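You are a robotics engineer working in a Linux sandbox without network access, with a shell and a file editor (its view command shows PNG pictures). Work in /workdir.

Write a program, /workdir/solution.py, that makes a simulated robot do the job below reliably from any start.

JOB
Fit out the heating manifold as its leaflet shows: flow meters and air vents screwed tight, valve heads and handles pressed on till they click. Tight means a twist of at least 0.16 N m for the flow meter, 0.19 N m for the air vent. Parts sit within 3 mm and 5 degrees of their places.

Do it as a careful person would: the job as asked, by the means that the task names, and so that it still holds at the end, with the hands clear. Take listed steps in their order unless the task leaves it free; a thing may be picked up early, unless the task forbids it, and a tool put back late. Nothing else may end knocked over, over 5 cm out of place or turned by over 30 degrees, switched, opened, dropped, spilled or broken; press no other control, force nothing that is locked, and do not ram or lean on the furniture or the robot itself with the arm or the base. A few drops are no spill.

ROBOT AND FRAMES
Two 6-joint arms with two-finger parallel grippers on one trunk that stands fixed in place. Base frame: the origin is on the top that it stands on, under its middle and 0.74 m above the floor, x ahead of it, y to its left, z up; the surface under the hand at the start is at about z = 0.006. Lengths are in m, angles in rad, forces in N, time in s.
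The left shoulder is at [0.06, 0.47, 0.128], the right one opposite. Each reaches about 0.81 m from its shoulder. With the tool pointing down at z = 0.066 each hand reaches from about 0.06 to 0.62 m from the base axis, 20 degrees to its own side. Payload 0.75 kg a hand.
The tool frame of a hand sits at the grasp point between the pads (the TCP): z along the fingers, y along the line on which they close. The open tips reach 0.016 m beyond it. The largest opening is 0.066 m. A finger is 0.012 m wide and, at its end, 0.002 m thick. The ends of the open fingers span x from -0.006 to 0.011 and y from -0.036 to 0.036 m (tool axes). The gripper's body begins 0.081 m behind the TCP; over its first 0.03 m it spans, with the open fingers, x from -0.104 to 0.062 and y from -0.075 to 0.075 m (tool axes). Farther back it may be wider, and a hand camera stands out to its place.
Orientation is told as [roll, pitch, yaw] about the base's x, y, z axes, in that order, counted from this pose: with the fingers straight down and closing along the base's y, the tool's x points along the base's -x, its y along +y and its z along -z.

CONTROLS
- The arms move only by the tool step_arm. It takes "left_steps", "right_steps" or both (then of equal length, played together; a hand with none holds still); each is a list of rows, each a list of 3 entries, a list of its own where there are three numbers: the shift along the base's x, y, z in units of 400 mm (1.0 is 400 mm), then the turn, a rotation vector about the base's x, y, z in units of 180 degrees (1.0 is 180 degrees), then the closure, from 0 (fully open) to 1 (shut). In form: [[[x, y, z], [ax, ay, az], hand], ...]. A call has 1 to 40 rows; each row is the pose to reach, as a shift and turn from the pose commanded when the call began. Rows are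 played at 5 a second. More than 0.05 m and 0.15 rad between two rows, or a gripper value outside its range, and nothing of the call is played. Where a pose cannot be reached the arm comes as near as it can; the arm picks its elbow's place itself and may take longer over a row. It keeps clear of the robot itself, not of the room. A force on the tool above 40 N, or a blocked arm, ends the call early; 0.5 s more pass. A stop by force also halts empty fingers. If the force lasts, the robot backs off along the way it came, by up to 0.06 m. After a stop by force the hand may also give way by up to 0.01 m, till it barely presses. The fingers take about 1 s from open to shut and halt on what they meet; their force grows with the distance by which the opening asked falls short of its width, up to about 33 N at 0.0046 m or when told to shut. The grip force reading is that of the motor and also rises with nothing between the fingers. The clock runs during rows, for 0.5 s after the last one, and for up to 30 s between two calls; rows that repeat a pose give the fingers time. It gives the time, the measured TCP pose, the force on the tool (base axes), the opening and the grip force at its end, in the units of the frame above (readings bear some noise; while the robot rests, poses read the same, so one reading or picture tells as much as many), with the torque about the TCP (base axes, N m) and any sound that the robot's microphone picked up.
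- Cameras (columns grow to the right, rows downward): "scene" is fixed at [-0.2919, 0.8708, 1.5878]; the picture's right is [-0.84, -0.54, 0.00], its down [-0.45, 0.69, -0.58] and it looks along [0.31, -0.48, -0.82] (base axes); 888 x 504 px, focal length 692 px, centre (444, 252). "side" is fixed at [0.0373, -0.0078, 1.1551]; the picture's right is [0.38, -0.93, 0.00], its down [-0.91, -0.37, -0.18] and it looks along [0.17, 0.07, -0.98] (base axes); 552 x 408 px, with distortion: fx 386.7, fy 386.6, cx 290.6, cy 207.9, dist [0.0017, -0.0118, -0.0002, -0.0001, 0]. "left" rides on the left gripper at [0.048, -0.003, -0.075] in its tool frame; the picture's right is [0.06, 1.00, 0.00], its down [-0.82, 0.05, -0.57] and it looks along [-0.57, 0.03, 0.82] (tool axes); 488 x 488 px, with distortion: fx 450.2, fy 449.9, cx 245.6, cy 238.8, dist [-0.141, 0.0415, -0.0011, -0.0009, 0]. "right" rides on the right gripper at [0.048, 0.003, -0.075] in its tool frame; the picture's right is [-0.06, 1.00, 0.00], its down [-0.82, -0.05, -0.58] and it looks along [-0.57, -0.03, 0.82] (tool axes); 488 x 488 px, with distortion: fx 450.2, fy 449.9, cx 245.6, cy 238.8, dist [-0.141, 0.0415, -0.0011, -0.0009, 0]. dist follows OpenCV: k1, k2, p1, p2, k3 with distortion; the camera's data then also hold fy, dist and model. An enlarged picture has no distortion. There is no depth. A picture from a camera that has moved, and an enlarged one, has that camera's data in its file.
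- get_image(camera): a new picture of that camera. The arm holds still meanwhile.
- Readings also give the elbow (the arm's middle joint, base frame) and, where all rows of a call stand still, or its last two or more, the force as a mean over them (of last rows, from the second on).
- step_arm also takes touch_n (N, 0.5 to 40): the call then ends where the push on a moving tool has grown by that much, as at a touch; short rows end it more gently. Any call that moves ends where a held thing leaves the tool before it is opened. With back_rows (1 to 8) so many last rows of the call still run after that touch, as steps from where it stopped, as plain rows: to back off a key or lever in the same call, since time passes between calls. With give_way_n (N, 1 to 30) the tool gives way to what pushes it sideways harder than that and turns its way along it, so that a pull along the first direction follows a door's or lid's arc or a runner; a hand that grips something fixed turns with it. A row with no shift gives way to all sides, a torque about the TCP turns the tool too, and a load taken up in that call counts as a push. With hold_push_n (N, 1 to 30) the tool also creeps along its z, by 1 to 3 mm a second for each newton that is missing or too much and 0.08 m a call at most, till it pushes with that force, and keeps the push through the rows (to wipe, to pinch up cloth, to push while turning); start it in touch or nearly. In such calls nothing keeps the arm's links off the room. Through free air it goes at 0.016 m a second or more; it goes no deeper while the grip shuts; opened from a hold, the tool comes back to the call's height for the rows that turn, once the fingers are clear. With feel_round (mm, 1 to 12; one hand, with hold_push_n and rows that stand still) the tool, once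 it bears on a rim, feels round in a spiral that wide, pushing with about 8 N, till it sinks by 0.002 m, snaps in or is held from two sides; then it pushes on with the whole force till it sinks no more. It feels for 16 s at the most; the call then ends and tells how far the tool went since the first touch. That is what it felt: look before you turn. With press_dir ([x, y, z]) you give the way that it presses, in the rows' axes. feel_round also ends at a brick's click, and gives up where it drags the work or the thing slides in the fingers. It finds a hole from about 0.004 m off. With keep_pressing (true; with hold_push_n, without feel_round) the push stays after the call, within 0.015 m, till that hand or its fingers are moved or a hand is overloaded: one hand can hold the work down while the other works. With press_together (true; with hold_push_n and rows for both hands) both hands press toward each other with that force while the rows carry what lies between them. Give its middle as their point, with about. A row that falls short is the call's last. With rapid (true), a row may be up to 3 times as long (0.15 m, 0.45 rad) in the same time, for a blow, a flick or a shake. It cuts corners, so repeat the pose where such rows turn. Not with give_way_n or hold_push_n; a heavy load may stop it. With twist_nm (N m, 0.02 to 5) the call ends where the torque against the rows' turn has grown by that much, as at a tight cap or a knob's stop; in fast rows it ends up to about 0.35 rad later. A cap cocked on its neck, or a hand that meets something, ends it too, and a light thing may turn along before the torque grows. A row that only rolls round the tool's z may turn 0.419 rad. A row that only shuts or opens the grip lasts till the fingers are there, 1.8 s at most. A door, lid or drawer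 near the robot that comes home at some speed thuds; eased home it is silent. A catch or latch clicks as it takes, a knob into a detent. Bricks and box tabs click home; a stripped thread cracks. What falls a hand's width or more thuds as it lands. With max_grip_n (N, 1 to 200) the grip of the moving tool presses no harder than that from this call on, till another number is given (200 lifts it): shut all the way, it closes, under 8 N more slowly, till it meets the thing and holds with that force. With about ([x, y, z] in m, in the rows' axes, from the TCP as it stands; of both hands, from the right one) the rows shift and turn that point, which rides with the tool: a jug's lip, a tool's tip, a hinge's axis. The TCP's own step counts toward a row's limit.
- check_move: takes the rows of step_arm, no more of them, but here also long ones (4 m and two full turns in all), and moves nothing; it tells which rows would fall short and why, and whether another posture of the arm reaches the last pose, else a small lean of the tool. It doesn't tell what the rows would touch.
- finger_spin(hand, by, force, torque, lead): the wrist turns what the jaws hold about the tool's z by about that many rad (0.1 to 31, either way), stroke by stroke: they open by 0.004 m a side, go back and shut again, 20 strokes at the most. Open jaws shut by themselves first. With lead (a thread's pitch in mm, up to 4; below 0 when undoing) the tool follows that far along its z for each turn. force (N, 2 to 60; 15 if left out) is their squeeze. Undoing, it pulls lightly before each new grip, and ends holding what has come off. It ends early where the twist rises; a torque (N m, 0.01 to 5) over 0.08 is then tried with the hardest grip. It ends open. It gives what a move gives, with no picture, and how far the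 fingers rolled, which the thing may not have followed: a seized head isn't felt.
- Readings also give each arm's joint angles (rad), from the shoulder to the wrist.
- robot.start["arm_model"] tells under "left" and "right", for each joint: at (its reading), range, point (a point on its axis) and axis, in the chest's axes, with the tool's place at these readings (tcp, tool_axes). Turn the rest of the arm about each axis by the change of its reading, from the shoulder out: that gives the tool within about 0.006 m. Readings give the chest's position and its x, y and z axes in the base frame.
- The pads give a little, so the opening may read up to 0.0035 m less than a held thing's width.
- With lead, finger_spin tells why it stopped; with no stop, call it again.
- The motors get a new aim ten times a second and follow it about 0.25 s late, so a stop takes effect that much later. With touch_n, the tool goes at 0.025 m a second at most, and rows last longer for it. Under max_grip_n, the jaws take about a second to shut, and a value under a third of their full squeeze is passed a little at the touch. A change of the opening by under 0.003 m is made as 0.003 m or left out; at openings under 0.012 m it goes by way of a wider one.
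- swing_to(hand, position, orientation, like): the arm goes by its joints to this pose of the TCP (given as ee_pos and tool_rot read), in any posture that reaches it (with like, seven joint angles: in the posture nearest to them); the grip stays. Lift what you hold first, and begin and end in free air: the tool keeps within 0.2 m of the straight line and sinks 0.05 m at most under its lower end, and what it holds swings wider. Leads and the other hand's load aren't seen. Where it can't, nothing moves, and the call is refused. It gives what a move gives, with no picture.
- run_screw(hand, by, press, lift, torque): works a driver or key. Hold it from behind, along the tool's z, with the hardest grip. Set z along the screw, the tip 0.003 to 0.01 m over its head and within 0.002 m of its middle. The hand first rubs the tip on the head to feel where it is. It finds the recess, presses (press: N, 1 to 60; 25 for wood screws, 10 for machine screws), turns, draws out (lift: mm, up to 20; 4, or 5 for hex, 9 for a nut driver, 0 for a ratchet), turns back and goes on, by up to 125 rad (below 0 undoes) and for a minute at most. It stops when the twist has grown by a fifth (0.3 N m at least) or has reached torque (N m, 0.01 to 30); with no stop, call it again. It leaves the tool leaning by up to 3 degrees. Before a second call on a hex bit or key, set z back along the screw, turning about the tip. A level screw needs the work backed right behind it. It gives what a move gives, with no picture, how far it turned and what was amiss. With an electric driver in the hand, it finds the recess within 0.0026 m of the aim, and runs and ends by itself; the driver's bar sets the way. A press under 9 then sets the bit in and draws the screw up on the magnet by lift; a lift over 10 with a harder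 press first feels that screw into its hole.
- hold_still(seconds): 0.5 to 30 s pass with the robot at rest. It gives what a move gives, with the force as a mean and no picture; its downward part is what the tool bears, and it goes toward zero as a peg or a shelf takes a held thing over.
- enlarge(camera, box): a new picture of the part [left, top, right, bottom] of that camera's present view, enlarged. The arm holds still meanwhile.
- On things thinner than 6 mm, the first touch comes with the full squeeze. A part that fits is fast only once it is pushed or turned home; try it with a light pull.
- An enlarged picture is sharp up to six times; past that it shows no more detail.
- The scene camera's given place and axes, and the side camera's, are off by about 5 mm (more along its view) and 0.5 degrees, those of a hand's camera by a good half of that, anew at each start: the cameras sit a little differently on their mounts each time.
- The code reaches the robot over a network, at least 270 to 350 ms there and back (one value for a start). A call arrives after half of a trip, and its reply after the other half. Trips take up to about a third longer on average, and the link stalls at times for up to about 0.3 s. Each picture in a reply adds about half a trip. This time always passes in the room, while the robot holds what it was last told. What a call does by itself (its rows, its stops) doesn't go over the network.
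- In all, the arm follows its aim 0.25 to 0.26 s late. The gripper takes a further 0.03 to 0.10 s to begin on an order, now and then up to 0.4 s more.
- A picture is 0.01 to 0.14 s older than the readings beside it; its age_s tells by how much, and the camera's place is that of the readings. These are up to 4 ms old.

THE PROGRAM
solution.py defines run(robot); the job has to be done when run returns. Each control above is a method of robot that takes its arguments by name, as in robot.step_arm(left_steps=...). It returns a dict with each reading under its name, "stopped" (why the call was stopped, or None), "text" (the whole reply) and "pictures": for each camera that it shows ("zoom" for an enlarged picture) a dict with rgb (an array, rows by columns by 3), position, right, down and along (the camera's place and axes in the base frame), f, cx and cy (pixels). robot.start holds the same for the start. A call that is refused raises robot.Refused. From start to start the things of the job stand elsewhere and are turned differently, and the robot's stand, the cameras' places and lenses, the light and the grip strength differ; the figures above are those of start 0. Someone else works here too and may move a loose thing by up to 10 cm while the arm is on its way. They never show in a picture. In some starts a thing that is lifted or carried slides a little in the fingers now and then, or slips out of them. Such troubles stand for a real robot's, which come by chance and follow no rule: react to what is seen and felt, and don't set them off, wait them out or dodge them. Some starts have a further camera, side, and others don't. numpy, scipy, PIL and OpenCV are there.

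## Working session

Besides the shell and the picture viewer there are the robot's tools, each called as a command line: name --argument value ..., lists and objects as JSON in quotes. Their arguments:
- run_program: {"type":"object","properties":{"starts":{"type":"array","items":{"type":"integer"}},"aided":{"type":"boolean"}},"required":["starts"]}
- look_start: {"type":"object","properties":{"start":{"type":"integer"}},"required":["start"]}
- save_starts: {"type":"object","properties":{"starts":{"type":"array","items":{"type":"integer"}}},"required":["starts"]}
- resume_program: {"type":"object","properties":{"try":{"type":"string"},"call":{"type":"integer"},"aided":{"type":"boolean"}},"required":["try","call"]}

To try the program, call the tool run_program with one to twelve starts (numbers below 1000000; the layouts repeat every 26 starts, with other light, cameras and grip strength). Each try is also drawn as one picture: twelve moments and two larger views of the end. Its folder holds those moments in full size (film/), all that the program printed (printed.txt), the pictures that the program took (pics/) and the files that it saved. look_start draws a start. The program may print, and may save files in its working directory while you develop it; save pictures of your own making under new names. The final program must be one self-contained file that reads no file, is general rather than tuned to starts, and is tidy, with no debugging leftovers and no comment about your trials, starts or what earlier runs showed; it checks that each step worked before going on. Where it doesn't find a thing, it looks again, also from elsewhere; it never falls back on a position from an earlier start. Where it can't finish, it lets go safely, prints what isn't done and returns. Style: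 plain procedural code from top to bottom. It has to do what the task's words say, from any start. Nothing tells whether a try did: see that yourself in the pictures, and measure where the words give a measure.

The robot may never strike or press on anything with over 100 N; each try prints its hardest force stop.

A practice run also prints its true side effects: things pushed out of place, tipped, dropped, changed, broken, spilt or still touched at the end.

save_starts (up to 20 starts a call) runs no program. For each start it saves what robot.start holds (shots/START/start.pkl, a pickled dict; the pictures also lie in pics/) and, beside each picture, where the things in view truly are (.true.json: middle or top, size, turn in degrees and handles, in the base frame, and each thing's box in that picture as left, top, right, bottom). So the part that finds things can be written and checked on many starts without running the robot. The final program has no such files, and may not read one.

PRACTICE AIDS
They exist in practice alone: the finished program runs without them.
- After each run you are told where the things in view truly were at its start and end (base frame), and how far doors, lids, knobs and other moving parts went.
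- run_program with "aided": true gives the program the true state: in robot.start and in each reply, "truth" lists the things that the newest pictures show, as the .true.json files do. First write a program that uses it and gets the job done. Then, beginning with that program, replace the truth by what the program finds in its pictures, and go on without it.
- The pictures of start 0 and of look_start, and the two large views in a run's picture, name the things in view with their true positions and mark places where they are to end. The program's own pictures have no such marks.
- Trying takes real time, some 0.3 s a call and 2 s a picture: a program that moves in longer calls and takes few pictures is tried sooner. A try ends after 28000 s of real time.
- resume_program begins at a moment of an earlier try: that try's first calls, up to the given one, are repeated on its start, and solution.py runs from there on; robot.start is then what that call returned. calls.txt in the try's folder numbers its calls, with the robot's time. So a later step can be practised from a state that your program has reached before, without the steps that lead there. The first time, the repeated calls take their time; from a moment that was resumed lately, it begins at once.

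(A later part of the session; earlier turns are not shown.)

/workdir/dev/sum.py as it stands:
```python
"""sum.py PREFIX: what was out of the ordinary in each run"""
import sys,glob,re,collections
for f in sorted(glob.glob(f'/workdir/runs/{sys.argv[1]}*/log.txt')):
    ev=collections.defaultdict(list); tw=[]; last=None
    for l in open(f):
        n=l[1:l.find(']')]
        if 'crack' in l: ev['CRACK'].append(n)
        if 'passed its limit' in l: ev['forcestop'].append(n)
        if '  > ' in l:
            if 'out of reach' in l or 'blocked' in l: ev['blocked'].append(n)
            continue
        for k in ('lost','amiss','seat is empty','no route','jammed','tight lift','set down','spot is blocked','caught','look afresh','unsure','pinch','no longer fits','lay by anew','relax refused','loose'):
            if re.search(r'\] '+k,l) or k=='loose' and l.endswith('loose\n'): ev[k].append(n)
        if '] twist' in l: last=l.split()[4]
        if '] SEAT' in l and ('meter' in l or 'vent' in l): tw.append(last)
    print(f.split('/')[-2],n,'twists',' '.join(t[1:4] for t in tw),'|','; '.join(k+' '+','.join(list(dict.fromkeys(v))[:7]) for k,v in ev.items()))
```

run_program --starts '[2002,2003,2004,2006,3000,3001,3002,3003,3004,3005,3006,3007]'

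```text
start 2002: the program ran to its end; ended at 2200 s after 1184 calls; force stops 0; side effects: none; picture: runs/046_start2002/film.png
truly, at the start (base frame, m): flow meter middle [0.469, -0.252, 0.013], turned 133.0 degrees; flow meter middle [0.395, -0.192, 0.013], turned -109.0 degrees; flow meter middle [0.238, -0.144, 0.013], turned -133.0 degrees; flow meter middle [0.108, -0.102, 0.013], turned 80.0 degrees; air vent middle [0.285, -0.368, 0.017], turned -30.0 degrees; air vent middle [0.435, -0.311, 0.016], turned -176.0 degrees; valve head middle [0.471, 0.096, 0.02], turned -96.0 degrees; valve head middle [0.342, 0.226, 0.02], turned 71.0 degrees; valve head middle [0.219, 0.135, 0.02], turned 137.0 degrees; valve head middle [0.51, 0.347, 0.02], turned -115.0 degrees; valve handle middle [0.129, 0.156, 0.008], turned 93.0 degrees; valve handle middle [0.248, 0.021, 0.008], turned 103.0 degrees; manifold leaflet middle [0.614, 0.005, 0.133], turned -90.0 degrees
truly, at the end (base frame, m): flow meter middle [0.39, -0.03, 0.123], turned -117.0 degrees; flow meter middle [0.39, -0.08, 0.123], turned 6.0 degrees; flow meter middle [0.39, 0.02, 0.123], turned 29.0 degrees; flow meter middle [0.39, 0.07, 0.123], turned 108.0 degrees; air vent middle [0.39, -0.14, 0.132], turned -103.0 degrees; air vent middle [0.3, -0.14, 0.098], turned -116.0 degrees; valve head middle [0.3, -0.08, 0.107], turned 78.0 degrees; valve head middle [0.3, 0.071, 0.107], turned 81.0 degrees; valve head middle [0.3, 0.02, 0.107], turned -162.0 degrees; valve head middle [0.3, -0.03, 0.107], turned 118.0 degrees; valve handle middle [0.39, 0.13, 0.126], turned -90.0 degrees; valve handle middle [0.3, 0.13, 0.092], turned -89.0 degrees; consumer unit cover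 middle [0.355, -0.53, 0.013], turned -90.0 degrees; cable grommet middle [0.21, -0.7, 0.023], turned -90.0 degrees; comb busbar middle [0.21, -0.821, 0.021], turned -90.0 degrees
One flow meter is tight at 0.27 N m.
One flow meter is tight at 0.26 N m.
The flow meter slipped out of the fingers; looking for it.
One flow meter is tight at 0.29 N m.
One flow meter is tight at 0.29 N m.
One air vent is tight at 0.37 N m.
One air vent is tight at 0.35 N m.
One valve head clicked home.
One valve head clicked home.
One valve head clicked home.
One valve head clicked home.
One red handle clicked home.
One blue handle clicked home.

start 2003: the program ran to its end; ended at 5491 s after 2597 calls; force stops 0; side effects: none; picture: runs/046_start2003/film.png
truly, at the start (base frame, m): flow meter middle [0.177, -0.243, 0.013], turned -125.0 degrees; flow meter middle [0.212, 0.035, 0.013], turned 89.0 degrees; flow meter middle [0.096, 0.04, 0.013], turned -123.0 degrees; flow meter middle [0.314, -0.262, 0.013], turned -125.0 degrees; air vent middle [0.384, -0.089, 0.016], turned -72.0 degrees; air vent middle [0.479, 0.039, 0.017], turned 170.0 degrees; valve head middle [0.156, 0.14, 0.02], turned 83.0 degrees; valve head middle [0.47, 0.206, 0.02], turned -44.0 degrees; valve head middle [0.179, 0.361, 0.02], turned -1.0 degrees; valve head middle [0.338, 0.351, 0.02], turned 167.0 degrees; valve handle middle [0.075, 0.333, 0.008], turned 93.0 degrees; valve handle middle [0.34, 0.421, 0.008], turned 146.0 degrees; cover screw middle [0.215, -0.355, 0.016], turned -90.0 degrees; manifold leaflet middle [0.614, 0.105, 0.133], turned -90.0 degrees; consumer unit cover middle [0.355, -0.43, 0.013], turned -90.0 degrees; cable grommet middle [0.21, -0.48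, 0.023], turned -90.0 degrees
truly, at the end (base frame, m): flow meter middle [0.39, 0.17, 0.123], turned -179.0 degrees; flow meter middle [0.39, 0.07, 0.123], turned 67.0 degrees; flow meter middle [0.39, 0.12, 0.123], turned 65.0 degrees; flow meter middle [0.39, 0.02, 0.123], turned -74.0 degrees; air vent middle [0.39, -0.04, 0.132], turned -50.0 degrees; air vent middle [0.3, -0.04, 0.098], turned 93.0 degrees; valve head middle [0.3, 0.119, 0.107], turned -70.0 degrees; valve head middle [0.3, 0.07, 0.107], turned 78.0 degrees; valve head middle [0.3, 0.02, 0.107], turned -100.0 degrees; valve head middle [0.3, 0.17, 0.107], turned 81.0 degrees; valve handle middle [0.39, 0.23, 0.126], turned -90.0 degrees; valve handle middle [0.3, 0.23, 0.092], turned 90.0 degrees; cable grommet middle [0.21, -0.54, 0.023], turned -90.0 degrees; cable grommet middle [0.21, -0.48, 0.023], turned -90.0 degrees; consumer unit cover middle [0.355, -0.43, 0.013], turned -90.0 degrees; cover screw middle [0.215, -0.395, 0.016], turned -90.0 degrees
One flow meter is tight at 0.29 N m.
One flow meter is tight at 0.29 N m.
One flow meter is tight at 0.30 N m.
One flow meter is tight at 0.26 N m.
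One air vent is tight at 0.35 N m.
One air vent is tight at 0.33 N m.
One valve head clicked home.
One valve head clicked home.
One valve head clicked home.
One valve head clicked home.
One red handle clicked home.
One blue handle clicked home.

start 2004: the program ran to its end; ended at 1999 s after 1125 calls; force stops 0; side effects: none; picture: runs/046_start2004/film.png
truly, at the start (base frame, m): flow meter middle [0.275, -0.261, 0.013], turned -49.0 degrees; flow meter middle [0.237, -0.022, 0.013], turned -60.0 degrees; flow meter middle [0.203, 0.129, 0.013], turned 5.0 degrees; flow meter middle [0.464, -0.047, 0.013], turned 62.0 degrees; air vent middle [0.174, -0.066, 0.017], turned 139.0 degrees; air vent middle [0.349, 0.067, 0.029], turned -143.0 degrees; valve head middle [0.357, 0.374, 0.02], turned 12.0 degrees; valve head middle [0.19, 0.275, 0.02], turned 77.0 degrees; valve head middle [0.58, 0.467, 0.02], turned 124.0 degrees; valve head middle [0.259, 0.484, 0.02], turned 47.0 degrees; valve handle middle [0.11, 0.161, 0.008], turned 34.0 degrees; valve handle middle [0.223, 0.38, 0.008], turned 163.0 degrees; cable grommet middle [0.21, -0.48, 0.023], turned -90.0 degrees; consumer unit cover middle [0.355, -0.43, 0.013], turned -90.0 degrees; cable grommet middle [0.21, -0.54, 0.023], turned -90.0 degrees; cable grommet middle [0.21, -0.6, 0.023], turned -90.0 degrees
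truly, at the end (base frame, m): flow meter middle [0.39, 0.07, 0.123], turned -104.0 degrees; flow meter middle [0.39, 0.17, 0.123], turned 63.0 degrees; flow meter middle [0.39, 0.12, 0.123], turned 67.0 degrees; flow meter middle [0.39, 0.02, 0.123], turned -61.0 degrees; air vent middle [0.3, -0.04, 0.098], turned -78.0 degrees; air vent middle [0.39, -0.04, 0.132], turned 11.0 degrees; valve head middle [0.3, 0.12, 0.107], turned 88.0 degrees; valve head middle [0.3, 0.17, 0.107], turned 70.0 degrees; valve head middle [0.3, 0.02, 0.107], turned -98.0 degrees; valve head middle [0.3, 0.071, 0.107], turned 108.0 degrees; valve handle middle [0.39, 0.23, 0.126], turned -90.0 degrees; valve handle middle [0.3, 0.23, 0.092], turned -89.0 degrees; cable grommet middle [0.21, -0.54, 0.023], turned -90.0 degrees; cable grommet middle [0.21, -0.6, 0.023], turned -90.0 degrees; cable grommet middle [0.21, -0.48, 0.023], turned -90.0 degrees; consumer unit cover middle [0.355, -0.43, 0.013], turned -90.0 degrees
One flow meter is tight at 0.40 N m.
One flow meter is tight at 0.27 N m.
One flow meter is tight at 0.28 N m.
One flow meter is tight at 0.28 N m.
One air vent is tight at 0.31 N m.
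One air vent is tight at 0.36 N m.
One valve head clicked home.
One valve head clicked home.
One valve head clicked home.
One valve head clicked home.
One red handle clicked home.
One blue handle clicked home.

start 2006: the program ran to its end; ended at 2002 s after 1052 calls; force stops 0; side effects: none; picture: runs/046_start2006/film.png
truly, at the start (base frame, m): flow meter middle [0.096, -0.085, 0.013], turned -8.0 degrees; flow meter middle [0.297, -0.367, 0.013], turned -92.0 degrees; flow meter middle [0.522, -0.31, 0.013], turned -163.0 degrees; flow meter middle [0.172, -0.161, 0.013], turned 130.0 degrees; air vent middle [0.204, -0.375, 0.016], turned 176.0 degrees; air vent middle [0.445, -0.056, 0.02], turned 36.0 degrees; valve head middle [0.397, 0.272, 0.02], turned 116.0 degrees; valve head middle [0.39, 0.376, 0.02], turned 177.0 degrees; valve head middle [0.191, 0.27, 0.02], turned 45.0 degrees; valve head middle [0.176, 0.134, 0.02], turned 134.0 degrees; valve handle middle [0.062, 0.305, 0.008], turned 66.0 degrees; valve handle middle [0.204, 0.025, 0.008], turned -112.0 degrees; manifold leaflet middle [0.614, 0.011, 0.133], turned -88.0 degrees
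truly, at the end (base frame, m): flow meter middle [0.39, -0.03, 0.123], turned -97.0 degrees; flow meter middle [0.39, 0.02, 0.123], turned -159.0 degrees; flow meter middle [0.39, -0.08, 0.123], turned -90.0 degrees; flow meter middle [0.39, 0.07, 0.123], turned -165.0 degrees; air vent middle [0.3, -0.14, 0.098], turned -79.0 degrees; air vent middle [0.39, -0.14, 0.132], turned -23.0 degrees; valve head middle [0.3, 0.02, 0.107], turned 120.0 degrees; valve head middle [0.3, -0.08, 0.107], turned 90.0 degrees; valve head middle [0.3, 0.071, 0.107], turned 100.0 degrees; valve head middle [0.3, -0.03, 0.107], turned -102.0 degrees; valve handle middle [0.39, 0.13, 0.126], turned -90.0 degrees; valve handle middle [0.3, 0.13, 0.092], turned -90.0 degrees; cable grommet middle [0.21, -0.58, 0.023], turned -90.0 degrees; consumer unit cover middle [0.355, -0.53, 0.013], turned -90.0 degrees; cable grommet middle [0.21, -0.64, 0.023], turned -90.0 degrees; corner glue block middle [0.44, 0.885, 0.153], turned -81.0 degrees
One flow meter is tight at 0.29 N m.
One flow meter is tight at 0.29 N m.
One flow meter is tight at 0.26 N m.
One flow meter is tight at 0.31 N m.
One air vent is tight at 0.32 N m.
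One air vent is tight at 0.32 N m.
One valve head clicked home.
One valve head clicked home.
One valve head clicked home.
One valve head clicked home.
One red handle clicked home.
One blue handle clicked home.

start 3000: the program ran to its end; ended at 2243 s after 1168 calls; force stops 0; side effects: none; picture: runs/046_start3000/film.png
truly, at the start (base frame, m): flow meter middle [0.134, -0.083, 0.013], turned -102.0 degrees; flow meter middle [0.256, 0.079, 0.016], turned -148.0 degrees; flow meter middle [0.513, -0.174, 0.013], turned 171.0 degrees; flow meter middle [0.216, -0.073, 0.013], turned 68.0 degrees; air vent middle [0.47, 0.115, 0.016], turned 18.0 degrees; air vent middle [0.338, 0.078, 0.028], turned 165.0 degrees; valve head middle [0.255, 0.411, 0.02], turned 42.0 degrees; valve head middle [0.181, 0.212, 0.02], turned -7.0 degrees; valve head middle [0.155, 0.332, 0.02], turned -62.0 degrees; valve head middle [0.454, 0.248, 0.02], turned 136.0 degrees; valve handle middle [0.531, 0.608, 0.008], turned 64.0 degrees; valve handle middle [0.395, 0.433, 0.008], turned -79.0 degrees; cable grommet middle [0.21, -0.44, 0.023], turned -90.0 degrees; cable grommet middle [0.21, -0.5, 0.023], turned -90.0 degrees; cable grommet middle [0.21, -0.38, 0.023], turned -90.0 degrees; consumer unit cover middle [0.355, -0.33, 0.013], turned -90.0 degrees
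truly, at the end (base frame, m): flow meter middle [0.39, 0.17, 0.123], turned -71.0 degrees; flow meter middle [0.39, 0.22, 0.123], turned -168.0 degrees; flow meter middle [0.39, 0.12, 0.123], turned -54.0 degrees; flow meter middle [0.39, 0.27, 0.123], turned 88.0 degrees; air vent middle [0.3, 0.06, 0.098], turned -78.0 degrees; air vent middle [0.39, 0.06, 0.132], turned 160.0 degrees; valve head middle [0.3, 0.12, 0.107], turned -91.0 degrees; valve head middle [0.3, 0.17, 0.107], turned -119.0 degrees; valve head middle [0.299, 0.27, 0.107], turned 59.0 degrees; valve head middle [0.3, 0.22, 0.107], turned -115.0 degrees; valve handle middle [0.39, 0.33, 0.126], turned 90.0 degrees; valve handle middle [0.3, 0.33, 0.092], turned -90.0 degrees; cable grommet middle [0.21, -0.5, 0.023], turned -90.0 degrees; comb busbar middle [0.21, -0.621, 0.021], turned -90.0 degrees; cable grommet middle [0.21, -0.44, 0.023], turned -90.0 degrees; cable grommet middle [0.21, -0.38, 0.023], turned -90.0 degrees
One flow meter is tight at 0.32 N m.
One flow meter is tight at 0.28 N m.
One flow meter is tight at 0.28 N m.
One flow meter is tight at 0.30 N m.
One air vent is tight at 0.40 N m.
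One air vent is tight at 0.51 N m.
One valve head clicked home.
One valve head clicked home.
One valve head clicked home.
One valve head clicked home.
One red handle clicked home.
One blue handle clicked home.

start 3001: the program ran to its end; ended at 2353 s after 1257 calls; force stops 0; side effects: none; picture: runs/046_start3001/film.png
truly, at the start (base frame, m): flow meter middle [0.237, -0.032, 0.013], turned 164.0 degrees; flow meter middle [0.433, -0.17, 0.015], turned -6.0 degrees; flow meter middle [0.477, -0.085, 0.013], turned -56.0 degrees; flow meter middle [0.335, -0.369, 0.013], turned -168.0 degrees; air vent middle [0.338, -0.024, 0.029], turned -105.0 degrees; air vent middle [0.452, -0.304, 0.017], turned 127.0 degrees; valve head middle [0.333, 0.289, 0.02], turned -62.0 degrees; valve head middle [0.442, 0.077, 0.02], turned 85.0 degrees; valve head middle [0.392, 0.401, 0.02], turned 159.0 degrees; valve head middle [0.43, 0.212, 0.02], turned -27.0 degrees; valve handle middle [0.137, 0.252, 0.008], turned 36.0 degrees; valve handle middle [0.204, 0.123, 0.008], turned 141.0 degrees; manifold leaflet middle [0.621, 0.019, 0.133], turned -90.0 degrees; cover screw middle [0.215, -0.455, 0.016], turned -90.0 degrees
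truly, at the end (base frame, m): flow meter middle [0.39, -0.03, 0.123], turned 42.0 degrees; flow meter middle [0.39, 0.07, 0.123], turned -175.0 degrees; flow meter middle [0.39, -0.08, 0.123], turned -46.0 degrees; flow meter middle [0.39, 0.02, 0.123], turned 161.0 degrees; air vent middle [0.39, -0.14, 0.132], turned 12.0 degrees; air vent middle [0.3, -0.14, 0.098], turned -59.0 degrees; valve head middle [0.3, -0.08, 0.107], turned -79.0 degrees; valve head middle [0.3, 0.02, 0.107], turned 110.0 degrees; valve head middle [0.3, -0.03, 0.107], turned -95.0 degrees; valve head middle [0.43, 0.212, 0.02], turned -27.0 degrees; valve handle middle [0.39, 0.13, 0.126], turned 90.0 degrees; valve handle middle [0.3, 0.13, 0.092], turned -90.0 degrees; cable grommet middle [0.21, -0.58, 0.023], turned -90.0 degrees; consumer unit cover middle [0.355, -0.53, 0.013], turned -90.0 degrees; cover screw middle [0.215, -0.495, 0.016], turned -90.0 degrees; cable grommet middle [0.21, -0.64, 0.023], turned -90.0 degrees
One flow meter is tight at 0.27 N m.
One flow meter is tight at 0.28 N m.
One flow meter is tight at 0.27 N m.
One flow meter is tight at 0.31 N m.
One air vent is tight at 0.33 N m.
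One air vent is tight at 0.32 N m.
One valve head clicked home.
One valve head clicked home.
One valve head clicked home.
One valve head clicked home.
One red handle clicked home.
One blue handle clicked home.

start 3002: the program ran to its end; ended at 2183 s after 1216 calls; force stops 0; side effects: none; picture: runs/046_start3002/film.png
truly, at the start (base frame, m): flow meter middle [0.477, -0.058, 0.013], turned -75.0 degrees; flow meter middle [0.123, -0.104, 0.013], turned -129.0 degrees; flow meter middle [0.525, -0.322, 0.013], turned -110.0 degrees; flow meter middle [0.27, -0.367, 0.013], turned -44.0 degrees; air vent middle [0.138, -0.164, 0.016], turned 171.0 degrees; air vent middle [0.347, -0.073, 0.028], turned -143.0 degrees; valve head middle [0.12, 0.209, 0.02], turned 109.0 degrees; valve head middle [0.229, 0.141, 0.02], turned 143.0 degrees; valve head middle [0.221, 0.328, 0.02], turned 84.0 degrees; valve head middle [0.418, 0.251, 0.02], turned -158.0 degrees; valve handle middle [0.539, 0.31, 0.008], turned -119.0 degrees; valve handle middle [0.259, 0.22, 0.008], turned -155.0 degrees; manifold leaflet middle [0.621, 0.027, 0.133], turned -91.0 degrees
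truly, at the end (base frame, m): flow meter middle [0.39, -0.03, 0.123], turned -121.0 degrees; flow meter middle [0.39, 0.02, 0.123], turned 10.0 degrees; flow meter middle [0.39, -0.08, 0.123], turned -34.0 degrees; flow meter middle [0.39, 0.07, 0.123], turned 162.0 degrees; air vent middle [0.3, -0.14, 0.098], turned -78.0 degrees; air vent middle [0.39, -0.14, 0.132], turned -23.0 degrees; valve head middle [0.3, 0.02, 0.107], turned 100.0 degrees; valve head middle [0.3, -0.08, 0.107], turned -78.0 degrees; valve head middle [0.3, 0.07, 0.107], turned 57.0 degrees; valve head middle [0.3, -0.03, 0.107], turned 91.0 degrees; valve handle middle [0.39, 0.13, 0.126], turned 90.0 degrees; valve handle middle [0.3, 0.13, 0.092], turned 90.0 degrees; cable grommet middle [0.21, -0.58, 0.023], turned -90.0 degrees; consumer unit cover middle [0.355, -0.53, 0.013], turned -90.0 degrees; cable grommet middle [0.21, -0.64, 0.023], turned -90.0 degrees; cable grommet middle [0.21, -0.7, 0.023], turned -90.0 degrees
One flow meter is tight at 0.31 N m.
One flow meter is tight at 0.28 N m.
One flow meter is tight at 0.31 N m.
One flow meter is tight at 0.28 N m.
One air vent is tight at 0.37 N m.
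One air vent is tight at 0.35 N m.
One valve head clicked home.
One valve head clicked home.
One valve head clicked home.
One valve head clicked home.
One red handle clicked home.
One blue handle clicked home.

start 3003: the program ran to its end; ended at 2342 s after 1119 calls; force stops 0; side effects: none; picture: runs/046_start3003/film.png
truly, at the start (base frame, m): flow meter middle [0.245, -0.049, 0.015], turned -172.0 degrees; flow meter middle [0.171, -0.202, 0.013], turned 35.0 degrees; flow meter middle [0.195, 0.097, 0.013], turned -70.0 degrees; flow meter middle [0.191, -0.323, 0.013], turned 39.0 degrees; air vent middle [0.474, -0.173, 0.017], turned 177.0 degrees; air vent middle [0.229, -0.155, 0.017], turned 135.0 degrees; valve head middle [0.218, 0.36, 0.02], turned 1.0 degrees; valve head middle [0.151, 0.288, 0.02], turned -67.0 degrees; valve head middle [0.467, 0.072, 0.02], turned -68.0 degrees; valve head middle [0.374, 0.366, 0.02], turned -52.0 degrees; valve handle middle [0.232, 0.205, 0.008], turned -1.0 degrees; valve handle middle [0.443, 0.241, 0.008], turned -112.0 degrees; manifold leaflet middle [0.614, 0.005, 0.133], turned -90.0 degrees
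truly, at the end (base frame, m): flow meter middle [0.39, 0.07, 0.125], turned 176.0 degrees; flow meter middle [0.39, -0.08, 0.123], turned -43.0 degrees; flow meter middle [0.39, -0.03, 0.123], turned 43.0 degrees; flow meter middle [0.39, 0.02, 0.123], turned -9.0 degrees; air vent middle [0.474, -0.173, 0.017], turned 177.0 degrees; air vent middle [0.229, -0.155, 0.017], turned 135.0 degrees; valve head middle [0.218, 0.36, 0.02], turned 1.0 degrees; valve head middle [0.151, 0.288, 0.02], turned -67.0 degrees; valve head middle [0.127, 0.072, 0.02], turned 120.0 degrees; valve head middle [0.374, 0.366, 0.02], turned -52.0 degrees; valve handle middle [0.232, 0.205, 0.008], turned -1.0 degrees; valve handle middle [0.443, 0.241, 0.008], turned -112.0 degrees; cable grommet middle [0.21, -0.58, 0.023], turned -90.0 degrees; consumer unit cover middle [0.355, -0.53, 0.013], turned -90.0 degrees; cable grommet middle [0.21, -0.64, 0.023], turned -90.0 degrees; cable grommet middle [0.21, -0.7, 0.023], turned -90.0 degrees
One flow meter is tight at 0.27 N m.
One flow meter is tight at 0.27 N m.
One flow meter is tight at 0.31 N m.
Not done: one flow meter is not fitted.
Not done: one air vent is not fitted.
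Not done: one air vent is not fitted.
Not done: one valve head is not fitted.
Not done: one valve head is not fitted.
Not done: one valve head is not fitted.
Not done: one valve head is not fitted.
Not done: one red handle is not fitted.
Not done: one blue handle is not fitted.

start 3004: the program ran to its end; ended at 2471 s after 1324 calls; force stops 5, the hardest at 60 N; side effects: none; picture: runs/046_start3004/film.png
truly, at the start (base frame, m): flow meter middle [0.218, -0.233, 0.013], turned 68.0 degrees; flow meter middle [0.246, -0.129, 0.013], turned -117.0 degrees; flow meter middle [0.462, -0.144, 0.013], turned -166.0 degrees; flow meter middle [0.088, -0.211, 0.013], turned -123.0 degrees; air vent middle [0.343, -0.188, 0.016], turned -83.0 degrees; air vent middle [0.434, -0.219, 0.017], turned 92.0 degrees; valve head middle [0.235, 0.158, 0.02], turned 171.0 degrees; valve head middle [0.161, 0.294, 0.02], turned -39.0 degrees; valve head middle [0.233, 0.415, 0.02], turned 9.0 degrees; valve head middle [0.247, 0.043, 0.02], turned 98.0 degrees; valve handle middle [0.159, 0.15, 0.008], turned 127.0 degrees; valve handle middle [0.332, 0.366, 0.008], turned 71.0 degrees; manifold leaflet middle [0.621, -0.008, 0.133], turned -90.0 degrees; consumer unit cover middle [0.355, -0.53, 0.013], turned -90.0 degrees
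truly, at the end (base frame, m): flow meter middle [0.39, -0.08, 0.123], turned -110.0 degrees; flow meter middle [0.39, 0.07, 0.123], turned 86.0 degrees; flow meter middle [0.39, 0.02, 0.123], turned -58.0 degrees; flow meter middle [0.39, -0.03, 0.123], turned -39.0 degrees; air vent middle [0.39, -0.14, 0.132], turned -57.0 degrees; air vent middle [0.3, -0.14, 0.098], turned -55.0 degrees; valve head middle [0.3, -0.03, 0.107], turned 152.0 degrees; valve head middle [0.3, 0.07, 0.107], turned 49.0 degrees; valve head middle [0.3, 0.02, 0.107], turned 151.0 degrees; valve head middle [0.3, -0.08, 0.107], turned 100.0 degrees; valve handle middle [0.39, 0.13, 0.126], turned -90.0 degrees; valve handle middle [0.3, 0.13, 0.092], turned -90.0 degrees; cable grommet middle [0.21, -0.58, 0.023], turned -90.0 degrees; consumer unit cover middle [0.355, -0.53, 0.013], turned -90.0 degrees; cable grommet middle [0.21, -0.64, 0.023], turned -90.0 degrees
One flow meter is tight at 0.30 N m.
One flow meter is tight at 0.27 N m.
One flow meter is tight at 0.30 N m.
One flow meter is tight at 0.30 N m.
One air vent is tight at 0.35 N m.
The air vent slipped out of the fingers; looking for it.
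One air vent is tight at 0.32 N m.
One valve head clicked home.
One valve head clicked home.
One valve head clicked home.
One valve head clicked home.
One red handle clicked home.
One blue handle clicked home.

start 3005: the program ran to its end; ended at 2307 s after 1246 calls; force stops 0; side effects: none; picture: runs/046_start3005/film.png
truly, at the start (base frame, m): flow meter middle [0.437, -0.112, 0.013], turned 112.0 degrees; flow meter middle [0.337, -0.26, 0.013], turned -28.0 degrees; flow meter middle [0.169, -0.288, 0.013], turned -179.0 degrees; flow meter middle [0.16, -0.109, 0.013], turned -172.0 degrees; air vent middle [0.219, 0.1, 0.017], turned -107.0 degrees; air vent middle [0.497, -0.163, 0.017], turned -87.0 degrees; valve head middle [0.275, 0.344, 0.02], turned 103.0 degrees; valve head middle [0.157, 0.331, 0.02], turned -138.0 degrees; valve head middle [0.576, 0.435, 0.02], turned 47.0 degrees; valve head middle [0.094, 0.157, 0.02], turned -76.0 degrees; valve handle middle [0.399, 0.334, 0.008], turned 135.0 degrees; valve handle middle [0.161, 0.21, 0.008], turned 94.0 degrees; cable grommet middle [0.21, -0.48, 0.023], turned -90.0 degrees; consumer unit cover middle [0.355, -0.43, 0.013], turned -90.0 degrees; cable grommet middle [0.21, -0.54, 0.023], turned -90.0 degrees; cable grommet middle [0.21, -0.6, 0.023], turned -90.0 degrees
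truly, at the end (base frame, m): flow meter middle [0.39, 0.07, 0.123], turned -82.0 degrees; flow meter middle [0.39, 0.17, 0.123], turned 81.0 degrees; flow meter middle [0.39, 0.02, 0.123], turned -100.0 degrees; flow meter middle [0.39, 0.12, 0.123], turned 47.0 degrees; air vent middle [0.3, -0.04, 0.098], turned -99.0 degrees; air vent middle [0.39, -0.04, 0.132], turned 156.0 degrees; valve head middle [0.3, 0.12, 0.107], turned -99.0 degrees; valve head middle [0.3, 0.07, 0.107], turned 72.0 degrees; valve head middle [0.3, 0.171, 0.107], turned -123.0 degrees; valve head middle [0.3, 0.02, 0.107], turned -104.0 degrees; valve handle middle [0.39, 0.23, 0.126], turned -90.0 degrees; valve handle middle [0.3, 0.23, 0.092], turned -90.0 degrees; cable grommet middle [0.21, -0.54, 0.023], turned -90.0 degrees; cable grommet middle [0.21, -0.6, 0.023], turned -90.0 degrees; cable grommet middle [0.21, -0.48, 0.023], turned -90.0 degrees; consumer unit cover middle [0.355, -0.43, 0.013], turned -90.0 degrees
One flow meter is tight at 0.29 N m.
One flow meter is tight at 0.27 N m.
One flow meter is tight at 0.31 N m.
One flow meter is tight at 0.29 N m.
One air vent is tight at 0.51 N m.
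One air vent is tight at 0.30 N m.
One valve head clicked home.
One valve head clicked home.
One valve head clicked home.
One valve head clicked home.
One red handle clicked home.
One blue handle clicked home.

start 3006: the program ran to its end; ended at 1813 s after 842 calls; force stops 0; side effects: none; picture: runs/046_start3006/film.png
truly, at the start (base frame, m): flow meter middle [0.193, -0.136, 0.013], turned 168.0 degrees; flow meter middle [0.435, -0.043, 0.016], turned 31.0 degrees; flow meter middle [0.476, 0.03, 0.013], turned 25.0 degrees; flow meter middle [0.31, -0.36, 0.013], turned 141.0 degrees; air vent middle [0.352, 0.027, 0.029], turned -42.0 degrees; air vent middle [0.346, -0.129, 0.029], turned 59.0 degrees; valve head middle [0.393, 0.243, 0.02], turned -42.0 degrees; valve head middle [0.25, 0.402, 0.02], turned -157.0 degrees; valve head middle [0.086, 0.206, 0.02], turned 20.0 degrees; valve head middle [0.539, 0.294, 0.02], turned 169.0 degrees; valve handle middle [0.164, 0.05, 0.008], turned -65.0 degrees; valve handle middle [0.192, 0.173, 0.008], turned -121.0 degrees; manifold leaflet middle [0.614, 0.005, 0.133], turned -90.0 degrees
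truly, at the end (base frame, m): flow meter middle [0.39, -0.03, 0.123], turned -36.0 degrees; flow meter middle [0.39, 0.02, 0.123], turned -49.0 degrees; flow meter middle [0.39, 0.07, 0.123], turned 107.0 degrees; flow meter middle [0.39, -0.08, 0.123], turned -25.0 degrees; air vent middle [0.377, 0.067, 0.028], turned -115.0 degrees; air vent middle [0.39, -0.14, 0.132], turned -142.0 degrees; valve head middle [0.393, 0.243, 0.02], turned -42.0 degrees; valve head middle [0.25, 0.402, 0.02], turned -157.0 degrees; valve head middle [0.086, 0.206, 0.02], turned 20.0 degrees; valve head middle [0.539, 0.294, 0.02], turned 169.0 degrees; valve handle middle [0.164, 0.05, 0.008], turned -65.0 degrees; valve handle middle [0.192, 0.173, 0.008], turned -121.0 degrees; cable grommet middle [0.21, -0.58, 0.023], turned -90.0 degrees; consumer unit cover middle [0.355, -0.53, 0.013], turned -90.0 degrees; cover screw middle [0.215, -0.495, 0.016], turned -90.0 degrees; cable grommet middle [0.21, -0.64, 0.023], turned -90.0 degrees
The air vent slipped out of the fingers; looking for it.
The air vent slipped out of the fingers; looking for it.
One flow meter is tight at 0.28 N m.
One flow meter is tight at 0.27 N m.
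One flow meter is tight at 0.26 N m.
One flow meter is tight at 0.30 N m.
One air vent is tight at 0.32 N m.
The air vent slipped out of the fingers; looking for it.
The air vent slipped out of the fingers; looking for it.
The air vent slipped out of the fingers; looking for it.
The air vent slipped out of the fingers; looking for it.
Not done: one air vent is not fitted.
Not done: one valve head is not fitted.
Not done: one valve head is not fitted.
Not done: one valve head is not fitted.
Not done: one valve head is not fitted.
Not done: one red handle is not fitted.
Not done: one blue handle is not fitted.

start 3007: the program ran to its end; ended at 2342 s after 1221 calls; force stops 0; side effects: none; picture: runs/046_start3007/film.png
truly, at the start (base frame, m): flow meter middle [0.251, -0.067, 0.013], turned -72.0 degrees; flow meter middle [0.378, -0.354, 0.013], turned -10.0 degrees; flow meter middle [0.557, -0.26, 0.013], turned -77.0 degrees; flow meter middle [0.206, 0.051, 0.013], turned -63.0 degrees; air vent middle [0.284, -0.367, 0.017], turned -150.0 degrees; air vent middle [0.202, -0.214, 0.017], turned 140.0 degrees; valve head middle [0.129, 0.059, 0.02], turned -55.0 degrees; valve head middle [0.462, -0.003, 0.02], turned -152.0 degrees; valve head middle [0.378, 0.223, 0.02], turned 144.0 degrees; valve head middle [0.386, 0.314, 0.02], turned 165.0 degrees; valve handle middle [0.458, 0.14, 0.008], turned 130.0 degrees; valve handle middle [0.308, 0.301, 0.008], turned 50.0 degrees; manifold leaflet middle [0.617, 0.039, 0.133], turned -89.0 degrees
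truly, at the end (base frame, m): flow meter middle [0.39, -0.08, 0.123], turned -35.0 degrees; flow meter middle [0.39, 0.07, 0.123], turned 106.0 degrees; flow meter middle [0.39, -0.03, 0.123], turned -27.0 degrees; flow meter middle [0.39, 0.02, 0.123], turned 47.0 degrees; air vent middle [0.39, -0.14, 0.132], turned -53.0 degrees; air vent middle [0.3, -0.14, 0.098], turned -88.0 degrees; valve head middle [0.3, 0.02, 0.107], turned 110.0 degrees; valve head middle [0.3, -0.08, 0.107], turned 104.0 degrees; valve head middle [0.3, 0.07, 0.107], turned 92.0 degrees; valve head middle [0.3, -0.03, 0.107], turned 112.0 degrees; valve handle middle [0.39, 0.13, 0.126], turned 90.0 degrees; valve handle middle [0.3, 0.13, 0.092], turned 90.0 degrees; cable grommet middle [0.21, -0.58, 0.023], turned -90.0 degrees; consumer unit cover middle [0.355, -0.53, 0.013], turned -90.0 degrees; cable grommet middle [0.21, -0.64, 0.023], turned -90.0 degrees; cable grommet middle [0.21, -0.7, 0.023], turned -90.0 degrees
One flow meter is tight at 0.35 N m.
One flow meter is tight at 0.26 N m.
One flow meter is tight at 0.30 N m.
One flow meter is tight at 0.28 N m.
One air vent is tight at 0.33 N m.
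One air vent is tight at 0.32 N m.
One valve head clicked home.
One valve head clicked home.
One valve head clicked home.
One valve head clicked home.
One red handle clicked home.
One blue handle clicked home.
```

```bash
cd /workdir && python3 dev/sum.py 046; cat dev/log.sh dev/raw.sh; grep -n "seat is empty\|amiss" runs/046_start3003/log.txt | head
```

```text
046_start2002 1184 twists .26 .26 .29 .28 .36 .35 | unsure 64,372; pinch 96,124,466,643; lost 334
046_start2003 2597 twists .29 .29 .29 .26 .34 .33 | pinch 200,396,2385; look afresh 1713; unsure 1748,1751; blocked 1798
046_start2004 1125 twists .4 .26 .28 .27 .31 .35 | pinch 64; tight lift 75; set down 83
046_start2006 1052 twists .29 .29 .25 .31 .32 .32 | unsure 64
046_start3000 1168 twists .31 .27 .28 .3 .40 .51 | pinch 83,373; tight lift 302
046_start3001 1257 twists .27 .27 .27 .30 .33 .32 | pinch 80,1041; unsure 867
046_start3002 1216 twists .31 .28 .31 .28 .36 .34 | pinch 64,88; unsure 690; tight lift 1023
046_start3003 1119 twists .26 .27 .31 0.0 | unsure 67,962; seat is empty 468; look afresh 628,795,1118
046_start3004 1324 twists .3 .03 .27 .29 .29 .35 .31 | unsure 86; pinch 89,114,140,530; forcestop 384,386,388,390,392; loose 396; lost 729
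046_start3005 1246 twists .29 .26 .31 .29 .50 .30 | unsure 64; pinch 67; blocked 782,790
046_start3006 842 twists .28 .27 .26 .30 .32 | unsure 64,835,838; pinch 70,89,150,165,201,665,685; lost 85,189,681,706,728,750; tight lift 698,720,742; look afresh 757,797,841
046_start3007 1221 twists .34 .26 .29 .28 .33 .31 | pinch 109,426
#!/bin/bash
# log.sh RUNPREFIX [from] [to] [pattern-to-drop]
f=$(ls -d /workdir/runs/$1* | head -1)/log.txt
grep -v '  > ' $f | grep -v checkpoint | awk -F'[][]' -v a=${2:-0} -v b=${3:-99999} '$2>=a && $2<=b' | grep -Ev "\] (${4:-sight|gauge})" | sed 's/  */ /g; s/\[ /[/g; s/ \]/]/g' | cut -c1-150 | awk '{k=$1 $2 $3; if (seen[k]++<1 || $2=="found") print}'
#!/bin/bash
f=$(ls -d /workdir/runs/$1* | head -1)/log.txt
grep -v checkpoint $f | awk -F'[][]' -v a=${2:-0} -v b=${3:-99999} '$2>=a && $2<=b' | sed 's/  */ /g; s/\[ /[/g; s/ \]/]/g' | cut -c1-${4:-170} | awk '{k=$1 $2 $3; if (seen[k]++<2) print}'
681:[468] seat is empty
```

```bash
cd /workdir && dev/raw.sh 046_start3003 440 476 190
```

```text
[440] > hold_still {'seconds': 0.5} p=[46.3 78.8 185.1] F=[0.3, 1.6, 0.4] T=[0.04, 0.05, -0.05] w=0.0414 ff=0.1 
[441] > get_image {'camera': 'left'} {'taken': ''} pic 54
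[441] on seat 0.76 312 [0.2 0.1 5.5] [-0.1 -0.2 0.]
[441] screw left 2.0 [0.89 0.58 1.02 -0. 1.51 2.54]
[442] > step_arm {'left_steps': 8} p=[47.5 77.4 153.4] F=[0.1, -0.1, 1.7] T=[0.09, 0.07, -0.04] w=0.0414 ff=0.1 
[443] > step_arm {'left_steps': 1} p=[44.6 74.1 149.] F=[-0.1, 0.7, 1.6] T=[0.02, 0.01, 0.05] w=0.0414 ff=0.0 
[444] > step_arm {'left_steps': 7} p=[44.4 73.6 136.] F=[0.9, -0.4, 1.1] T=[0.04, 0.03, 0.03] w=0.0414 ff=0.2 
[445] > step_arm {'left_steps': 1} p=[44.6 73.2 135.7] F=[1.0, -0.3, 2.3] T=[0.05, 0.03, 0.06] w=0.0335 ff=0.0 
[446] > step_arm {'left_steps': 1} p=[44.1 73.3 134.1] F=[2.1, -1.6, 2.0] T=[-0.03, 0.02, -0.06] w=0.0335 ff=0.0 
[447] > step_arm {'left_steps': 1} p=[43.3 73.7 131.8] F=[4.7, -4.6, -0.4] T=[-0.01, -0.02, 0.05] w=0.0335 ff=0.1 
[448] > step_arm {'left_steps': 1} p=[44. 75.7 135.3] F=[1.4, -2.1, -1.8] T=[0.0, -0.01, -0.04] w=0.0335 ff=0.0 
[449] > step_arm {'left_steps': 1} p=[45.1 75.2 137.9] F=[5.0, -7.2, 0.9] T=[0.09, -0.01, -0.01] w=0.0335 ff=0.1 
[450] > step_arm {'left_steps': 1, 'max_grip_n': 14} p=[45. 75.4 138.4] F=[4.7, -6.8, 1.3] T=[0.16, 0.1, -0.03] w=0.0248 ff=12.3 
[451] > step_arm {'left_steps': 3} p=[45.1 75.4 138.3] F=[-0.4, -1.3, -1.8] T=[0.01, 0.06, 0.1] w=0.0248 ff=11.7 
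[451] twist 0.8 0.102 0.002 False [45.1 75.4 138.3] 0.0248
[452] > step_arm {'left_steps': 7} p=[45. 75.2 137.7] F=[2.1, -3.7, -0.6] T=[-0.09, 0.16, 0.08] w=0.0248 ff=12.6 
[452] twist 3.4 0.087 -0.013 False [45. 75.2 137.7] 0.0248
[453] > step_arm {'left_steps': 5} p=[44.9 75.3 137.4] F=[-1.3, 1.6, -3.9] T=[-0.13, 0.0, 0.03] w=0.0248 ff=12.4 
[453] twist 5.2 0.033 -0.067 False [44.9 75.3 137.4] 0.0248
[454] > step_arm {'left_steps': 1} p=[44.7 76.7 138.7] F=[-1.2, 1.5, -2.9] T=[-0.09, -0.02, 0.06] w=0.0338 ff=0.1 
[455] > step_arm {'left_steps': 14} p=[45.4 75.8 140.3] F=[-0.6, 0.0, -2.2] T=[-0.06, -0.06, -0.06] w=0.0338 ff=0.2 
[456] > step_arm {'left_steps': 1} p=[45.6 75.5 141.5] F=[-5.4, 4.6, -2.5] T=[-0.02, -0.04, 0.01] w=0.0338 ff=0.1 
[457] > step_arm {'left_steps': 1} p=[46.2 74.5 138.6] F=[-0.9, 1.8, 0.3] T=[-0.03, -0.01, 0.04] w=0.0338 ff=0.0 
[458] > step_arm {'left_steps': 1} p=[44.4 75.3 135.7] F=[1.9, -0.8, 1.5] T=[0.05, 0.05, -0.06] w=0.0338 ff=0.0 
[459] > step_arm {'left_steps': 1, 'max_grip_n': 14} p=[44.8 75.2 134.] F=[2.4, -1.4, 2.6] T=[0.03, 0.08, -0.1] w=0.025 ff=11.6 
[460] > step_arm {'left_steps': 7} p=[45.1 75. 133.5] F=[-2.0, 3.5, -0.2] T=[-0.2, -0.15, 0.06] w=0.025 ff=12.2 
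[460] twist 7.8 0.061 -0.039 False [45.1 75. 133.5] 0.025
[461] > step_arm {'left_steps': 7} p=[45. 74.9 133.] F=[1.3, -0.3, 1.1] T=[-0.11, -0.06, 0.08] w=0.025 ff=12.6 
[461] twist 10.4 0.081 -0.019 False [45. 74.9 133.] 0.025
[462] > step_arm {'left_steps': 1} p=[44.5 75.4 133.] F=[0.2, 0.5, 0.6] T=[-0.07, -0.05, 0.05] w=0.034 ff=0.2 
[463] > step_arm {'left_steps': 14} p=[29.5 57. 131.9] F=[3.1, -10.3, -6.1] T=[0.15, 0.37, -0.5] w=0.0353 ff=3.9 
[464] > step_arm {'left_steps': 2} p=[29.6 58.5 132.8] F=[1.0, -14.3, -12.2] T=[-0.23, 0.03, -0.29] w=0.0349 ff=2.8 
[465] > step_arm {'left_steps': 1} p=[29.7 58.7 132.8] F=[4.7, -24.0, -16.0] T=[-0.31, 0.07, -0.68] w=0.0355 ff=4.8 
[466] > step_arm {'left_steps': 1} p=[29.9 58.7 132.9] F=[8.8, -31.0, -17.4] T=[-0.07, 0.49, -0.87] w=0.0362 ff=7.3 
[467] > step_arm {'left_steps': 1} p=[50.8 91. 139.8] F=[3.5, -6.6, -1.0] T=[-0.03, 0.17, -0.09] w=0.0344 ff=1.1 
[468] > step_arm {'left_steps': 1, 'max_grip_n': 14} p=[60. 100.7 144.] F=[4.1, -5.7, 1.1] T=[0.03, 0.08, -0.08] w=0.0 ff=24.3 
[468] seat is empty
[469] > step_arm {'left_steps': 1, 'max_grip_n': 200} p=[60.3 100.9 144.4] F=[3.2, -3.0, -0.9] T=[-0.06, 0.05, -0.06] w=0.038 ff=0.1 
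[470] > step_arm {'left_steps': 9} p=[61.1 102. 189.9] F=[-5.9, 6.9, -2.9] T=[-0.03, -0.06, -0.01] w=0.038 ff=0.1 
[470] SEAT flow meter empty
[471] > step_arm {'left_steps': 19} p=[-58.4 13.9 141.4] F=[-2.1, 6.5, -1.8] T=[-0.03, 0.03, 0.02] w=0.038 ff=0.0 
[472] > step_arm {'left_steps': 1} p=[-58.7 12.5 141.6] F=[-1.4, 3.7, -0.2] T=[0.08, -0.03, 0.0] w=0.0661 ff=0.1 
[473] > hold_still {'seconds': 0.5} p=[-58.7 12.4 141.5] F=[-1.4, 3.4, 0.0] T=[0.07, -0.02, 0.03] w=0.0661 ff=0.1 
[474] > get_image {'camera': 'left'} {'taken': ''} pic 55
[475] > step_arm {'left_steps': 1} p=[-58.7 12.3 141.4] F=[-0.2, 2.8, 0.5] T=[0.08, -0.03, -0.04] w=0.0661 ff=0.0 
[476] > hold_still {'seconds': 0.5} p=[-58.8 12.3 141.4] F=[-1.1, 1.7, -0.5] T=[0.11, -0.03, 0.0] w=0.0661 ff=0.0 
```

```bash
cd /workdir && dev/log.sh 046_start3001 700 1130 'sight|gauge|pressed|in hand|early' | cut -c1-140
```

```text
[702] close 0.66 258 2.27 20.6 [1.3 -0.9 0.4] [0.1 0.1 0.2]
[707] at grasp [-0.7 -0.2 -0.4]
[715] to seat [-0.045 0.075] 1.96 [0.64 0.33 1.76 1.11 1.19 -1.89]
[722] above [0. -0.5 16.8]
[725] touch [0.7 0. 4.3]
[729] felt [0.7 0.1 0.2]
[731] rests [0.7 0.1 0.2] [0.4 0.5]
[737] on seat 0.73 407 [0.1 0.5 3.1] [-1. 0.4 0.]
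[746] top [0.2 1. 5.]
[760] on seat 0.73 408 [-0.1 -0.2 -1.6] [0.4 -0.2 0.]
[760] after press False
[760] SEAT valve head fast
[760] choose valve head [-100. 240. 20.] [-0.5 -0.87 0.] left 0.04 [0.916 0. 0.001 0.002] pick 1.94 seat 1.74 total 3.68 64
[764] close 0.64 265 2.02 21.4 [-0.9 -0.7 0.3] [-0.3 0.2 0.1]
[769] at grasp [-0.1 0.5 -0.5]
[777] to seat [-0.045 0.025] 1.68 [0.83 0.23 1.94 1.37 0.61 -1.66]
[784] above [0.2 -0.5 17.1]
[787] touch [0.3 -1.2 4.7]
[791] felt [0.4 -2. -0.7]
[798] to seat [-0.045 0.025] 1.91 [0.93 0.33 1.63 0.43 0.88 -0.75]
[805] above [0.3 0.5 16.5]
[808] touch [0.2 -2.5 5.7]
[812] felt [0.1 -4.9 1.2]
[819] to seat [-0.045 0.025] 1.72 [0.82 0.2 1.93 1.25 0.63 -1.53]
[826] above [0. -0.1 16.5]
[829] touch [0.6 0.3 5.3]
[833] felt [0.1 1.5 -0.2]
[835] rests [-0. 1.5 -0.3] [-1. 2.4]
[841] on seat 0.02 372 [-0.5 -4.6 27.9] [6.8 -6.8 0.]
[847] top [-1.8 -1.5 2.6]
[863] on seat 0.05 409 [3.4 3. 24.6] [-6.7 6.9 -0.]
[863] after press True
[863] SEAT valve head fast
[863] choose valve head [-12. 295. 19.] [-0.48 0.88 0.02] left 0.04 [0.785 1. 0.003 0.002] pick 1.5 seat 1.79 total 3.3 35
[867] close 0.44 322 0.83 19.6 [8.5 -16.2 0.7] [1.4 0.7 -0.7]
[867] unsure valve head [-4. 278. 20.]
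[871] found valve head [-12. 295. 20.] [-0.47 0.88 -0.01] 2.23 0.8 22
[871] found valve head [-50. 359. 27.] [-0. -0.01 1.] 1.6 0.92 20
[871] choose valve head [-50. 359. 27.] [-0. -0.01 1.] left 0.04 [0.131 0. 0.002 0.002] pick 1.97 seat 2.0 total 3.96 50
[876] close 0.72 283 1.51 20.5 [0.6 -0.7 0.5] [-0. 0.6 -162.8]
[876] choose valve head [-50. 359. 27.] [-0. -0. 1.] left 0.04 [0.131 0. 0.002 0.002] pick 1.97 seat 2.0 total 3.66 50
[879] close 0.72 282 1.56 20.4 [0. 0. 0.] [0.1 -0. 4.3]
[884] at grasp [-0.2 -1.9 -0.8]
[892] to seat [-0.045 -0.025] 2.0 [1.08 0.67 0.94 0.09 1.46 0.03]
[900] above [0. 0.4 15.7]
[903] touch [-0.2 0. 4.4]
[907] felt [0.3 -1.1 -0.1]
[909] rests [0.3 -1.2 0.1] [0.3 -1.1]
[916] on seat 0.74 424 [0.5 -0.9 3.9] [1.9 -0.2 -0.]
[928] top [-2.4 -2. 5.9]
[944] on seat 0.74 423 [0. 0.3 -1.1] [-0. -0.8 -0.]
[944] after press False
[944] SEAT valve head fast
[944] choose valve head [-12. 295. 20.] [-0.47 0.88 -0.01] left 0.04 [0.785 1. 0.003 0.002] pick 1.52 seat -9 total 2.31 35
[949] close 0.61 307 0.12 20.2 [1.2 -1.3 -0.1] [1.8 0.9 -0.1]
[954] at grasp [-0.4 0.9 0.1]
[960] lay by [-260. -80. 20.] [1. -0. 0.] 6.02
[968] laid [0.5 -0.8 0.5]
[970] choose valve head [-259. -81. 20.] [1. 0. 0.] right 0.04 [0.654 1. 0.003 0.002] pick 1.94 seat 1.98 total 3.92 33
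[975] close 0.72 313 0.99 18.9 [-1.1 -1.8 0.9] [0. -0.4 0.2]
[981] at grasp [-1.5 -0.4 -1.1]
[990] to seat [-0.045 -0.075] 1.9 [0.86 0.11 2.02 0.81 0.59 1.75]
[1001] above [0. 0.6 17.2]
[1004] touch [0.4 0.5 4.3]
[1008] felt [0.4 1.3 -0.4]
[1010] rests [0.4 -0.4 0.2] [-0.6 5.6]
[1019] on seat 0.72 417 [-0.7 -0.1 5.7] [0.2 -1.6 -0.]
[1028] top [-1.4 2.1 6.9]
[1041] on seat 0.73 426 [0.4 0.7 -0.7] [-1.1 -0.1 0.]
[1041] after press False
[1041] SEAT valve head fast
[1041] pinch red handle [-209. 260. 7.] left 2.79 [-207. 256. 20.] [0.87 0.5 0. -0.15 0.26 -0.96] 0.056 0.064
[1046] close 0.62 225 2.67 10.4 [1.9 -2.7 0.4] [-0.9 -0.3 2.7]
[1053] at grasp [-0.1 0.3 -1.2]
[1059] lay by [-240. 160. 8.] [0.87 -0.5 0.] 4.62
[1068] laid [-1.2 -1.5 -1.]
[1070] choose red handle [-241. 159. 8.] [0.86 -0.51 0.] left 0.056 [0.785 1. 0.006 0.013] pick 1.79 seat -9 total 2.47 6
[1073] close 0.6 213 2.44 9.3 [-0.3 0.2 -0.2] [0.4 -0.1 -1.1]
[1078] at grasp [0.9 -0.2 -1.2]
[1084] lay by [-60. 240. 13.] [-0. -0. 1.] 5.89
[1092] laid [0.8 -1.2 -1.]
[1094] choose red handle [-59. 239. 13.] [-0. -0. 1.] left 0.016 [0.131 0. 0.003 0.01] pick 1.84 seat 1.75 total 3.59 16
[1098] close 0.78 200 2.29 5.7 [0.7 -0.2 -0.2] [0.6 -0.1 -0.5]
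[1103] at grasp [-0.4 -0.1 -0.7]
[1111] to seat [0.045 0.135] 1.83 [0.79 0.48 1.19 0.02 1.58 2.42]
[1118] above [-0.1 0.1 13.8]
[1121] touch [0.2 0.6 -1.5]
[1123] rests [0.3 -0.6 -0.1] [0.2 1.8]
[1129] on seat 0.76 269 [1.3 -0.4 -0.5] [-1. -0.6 -0.2]
```

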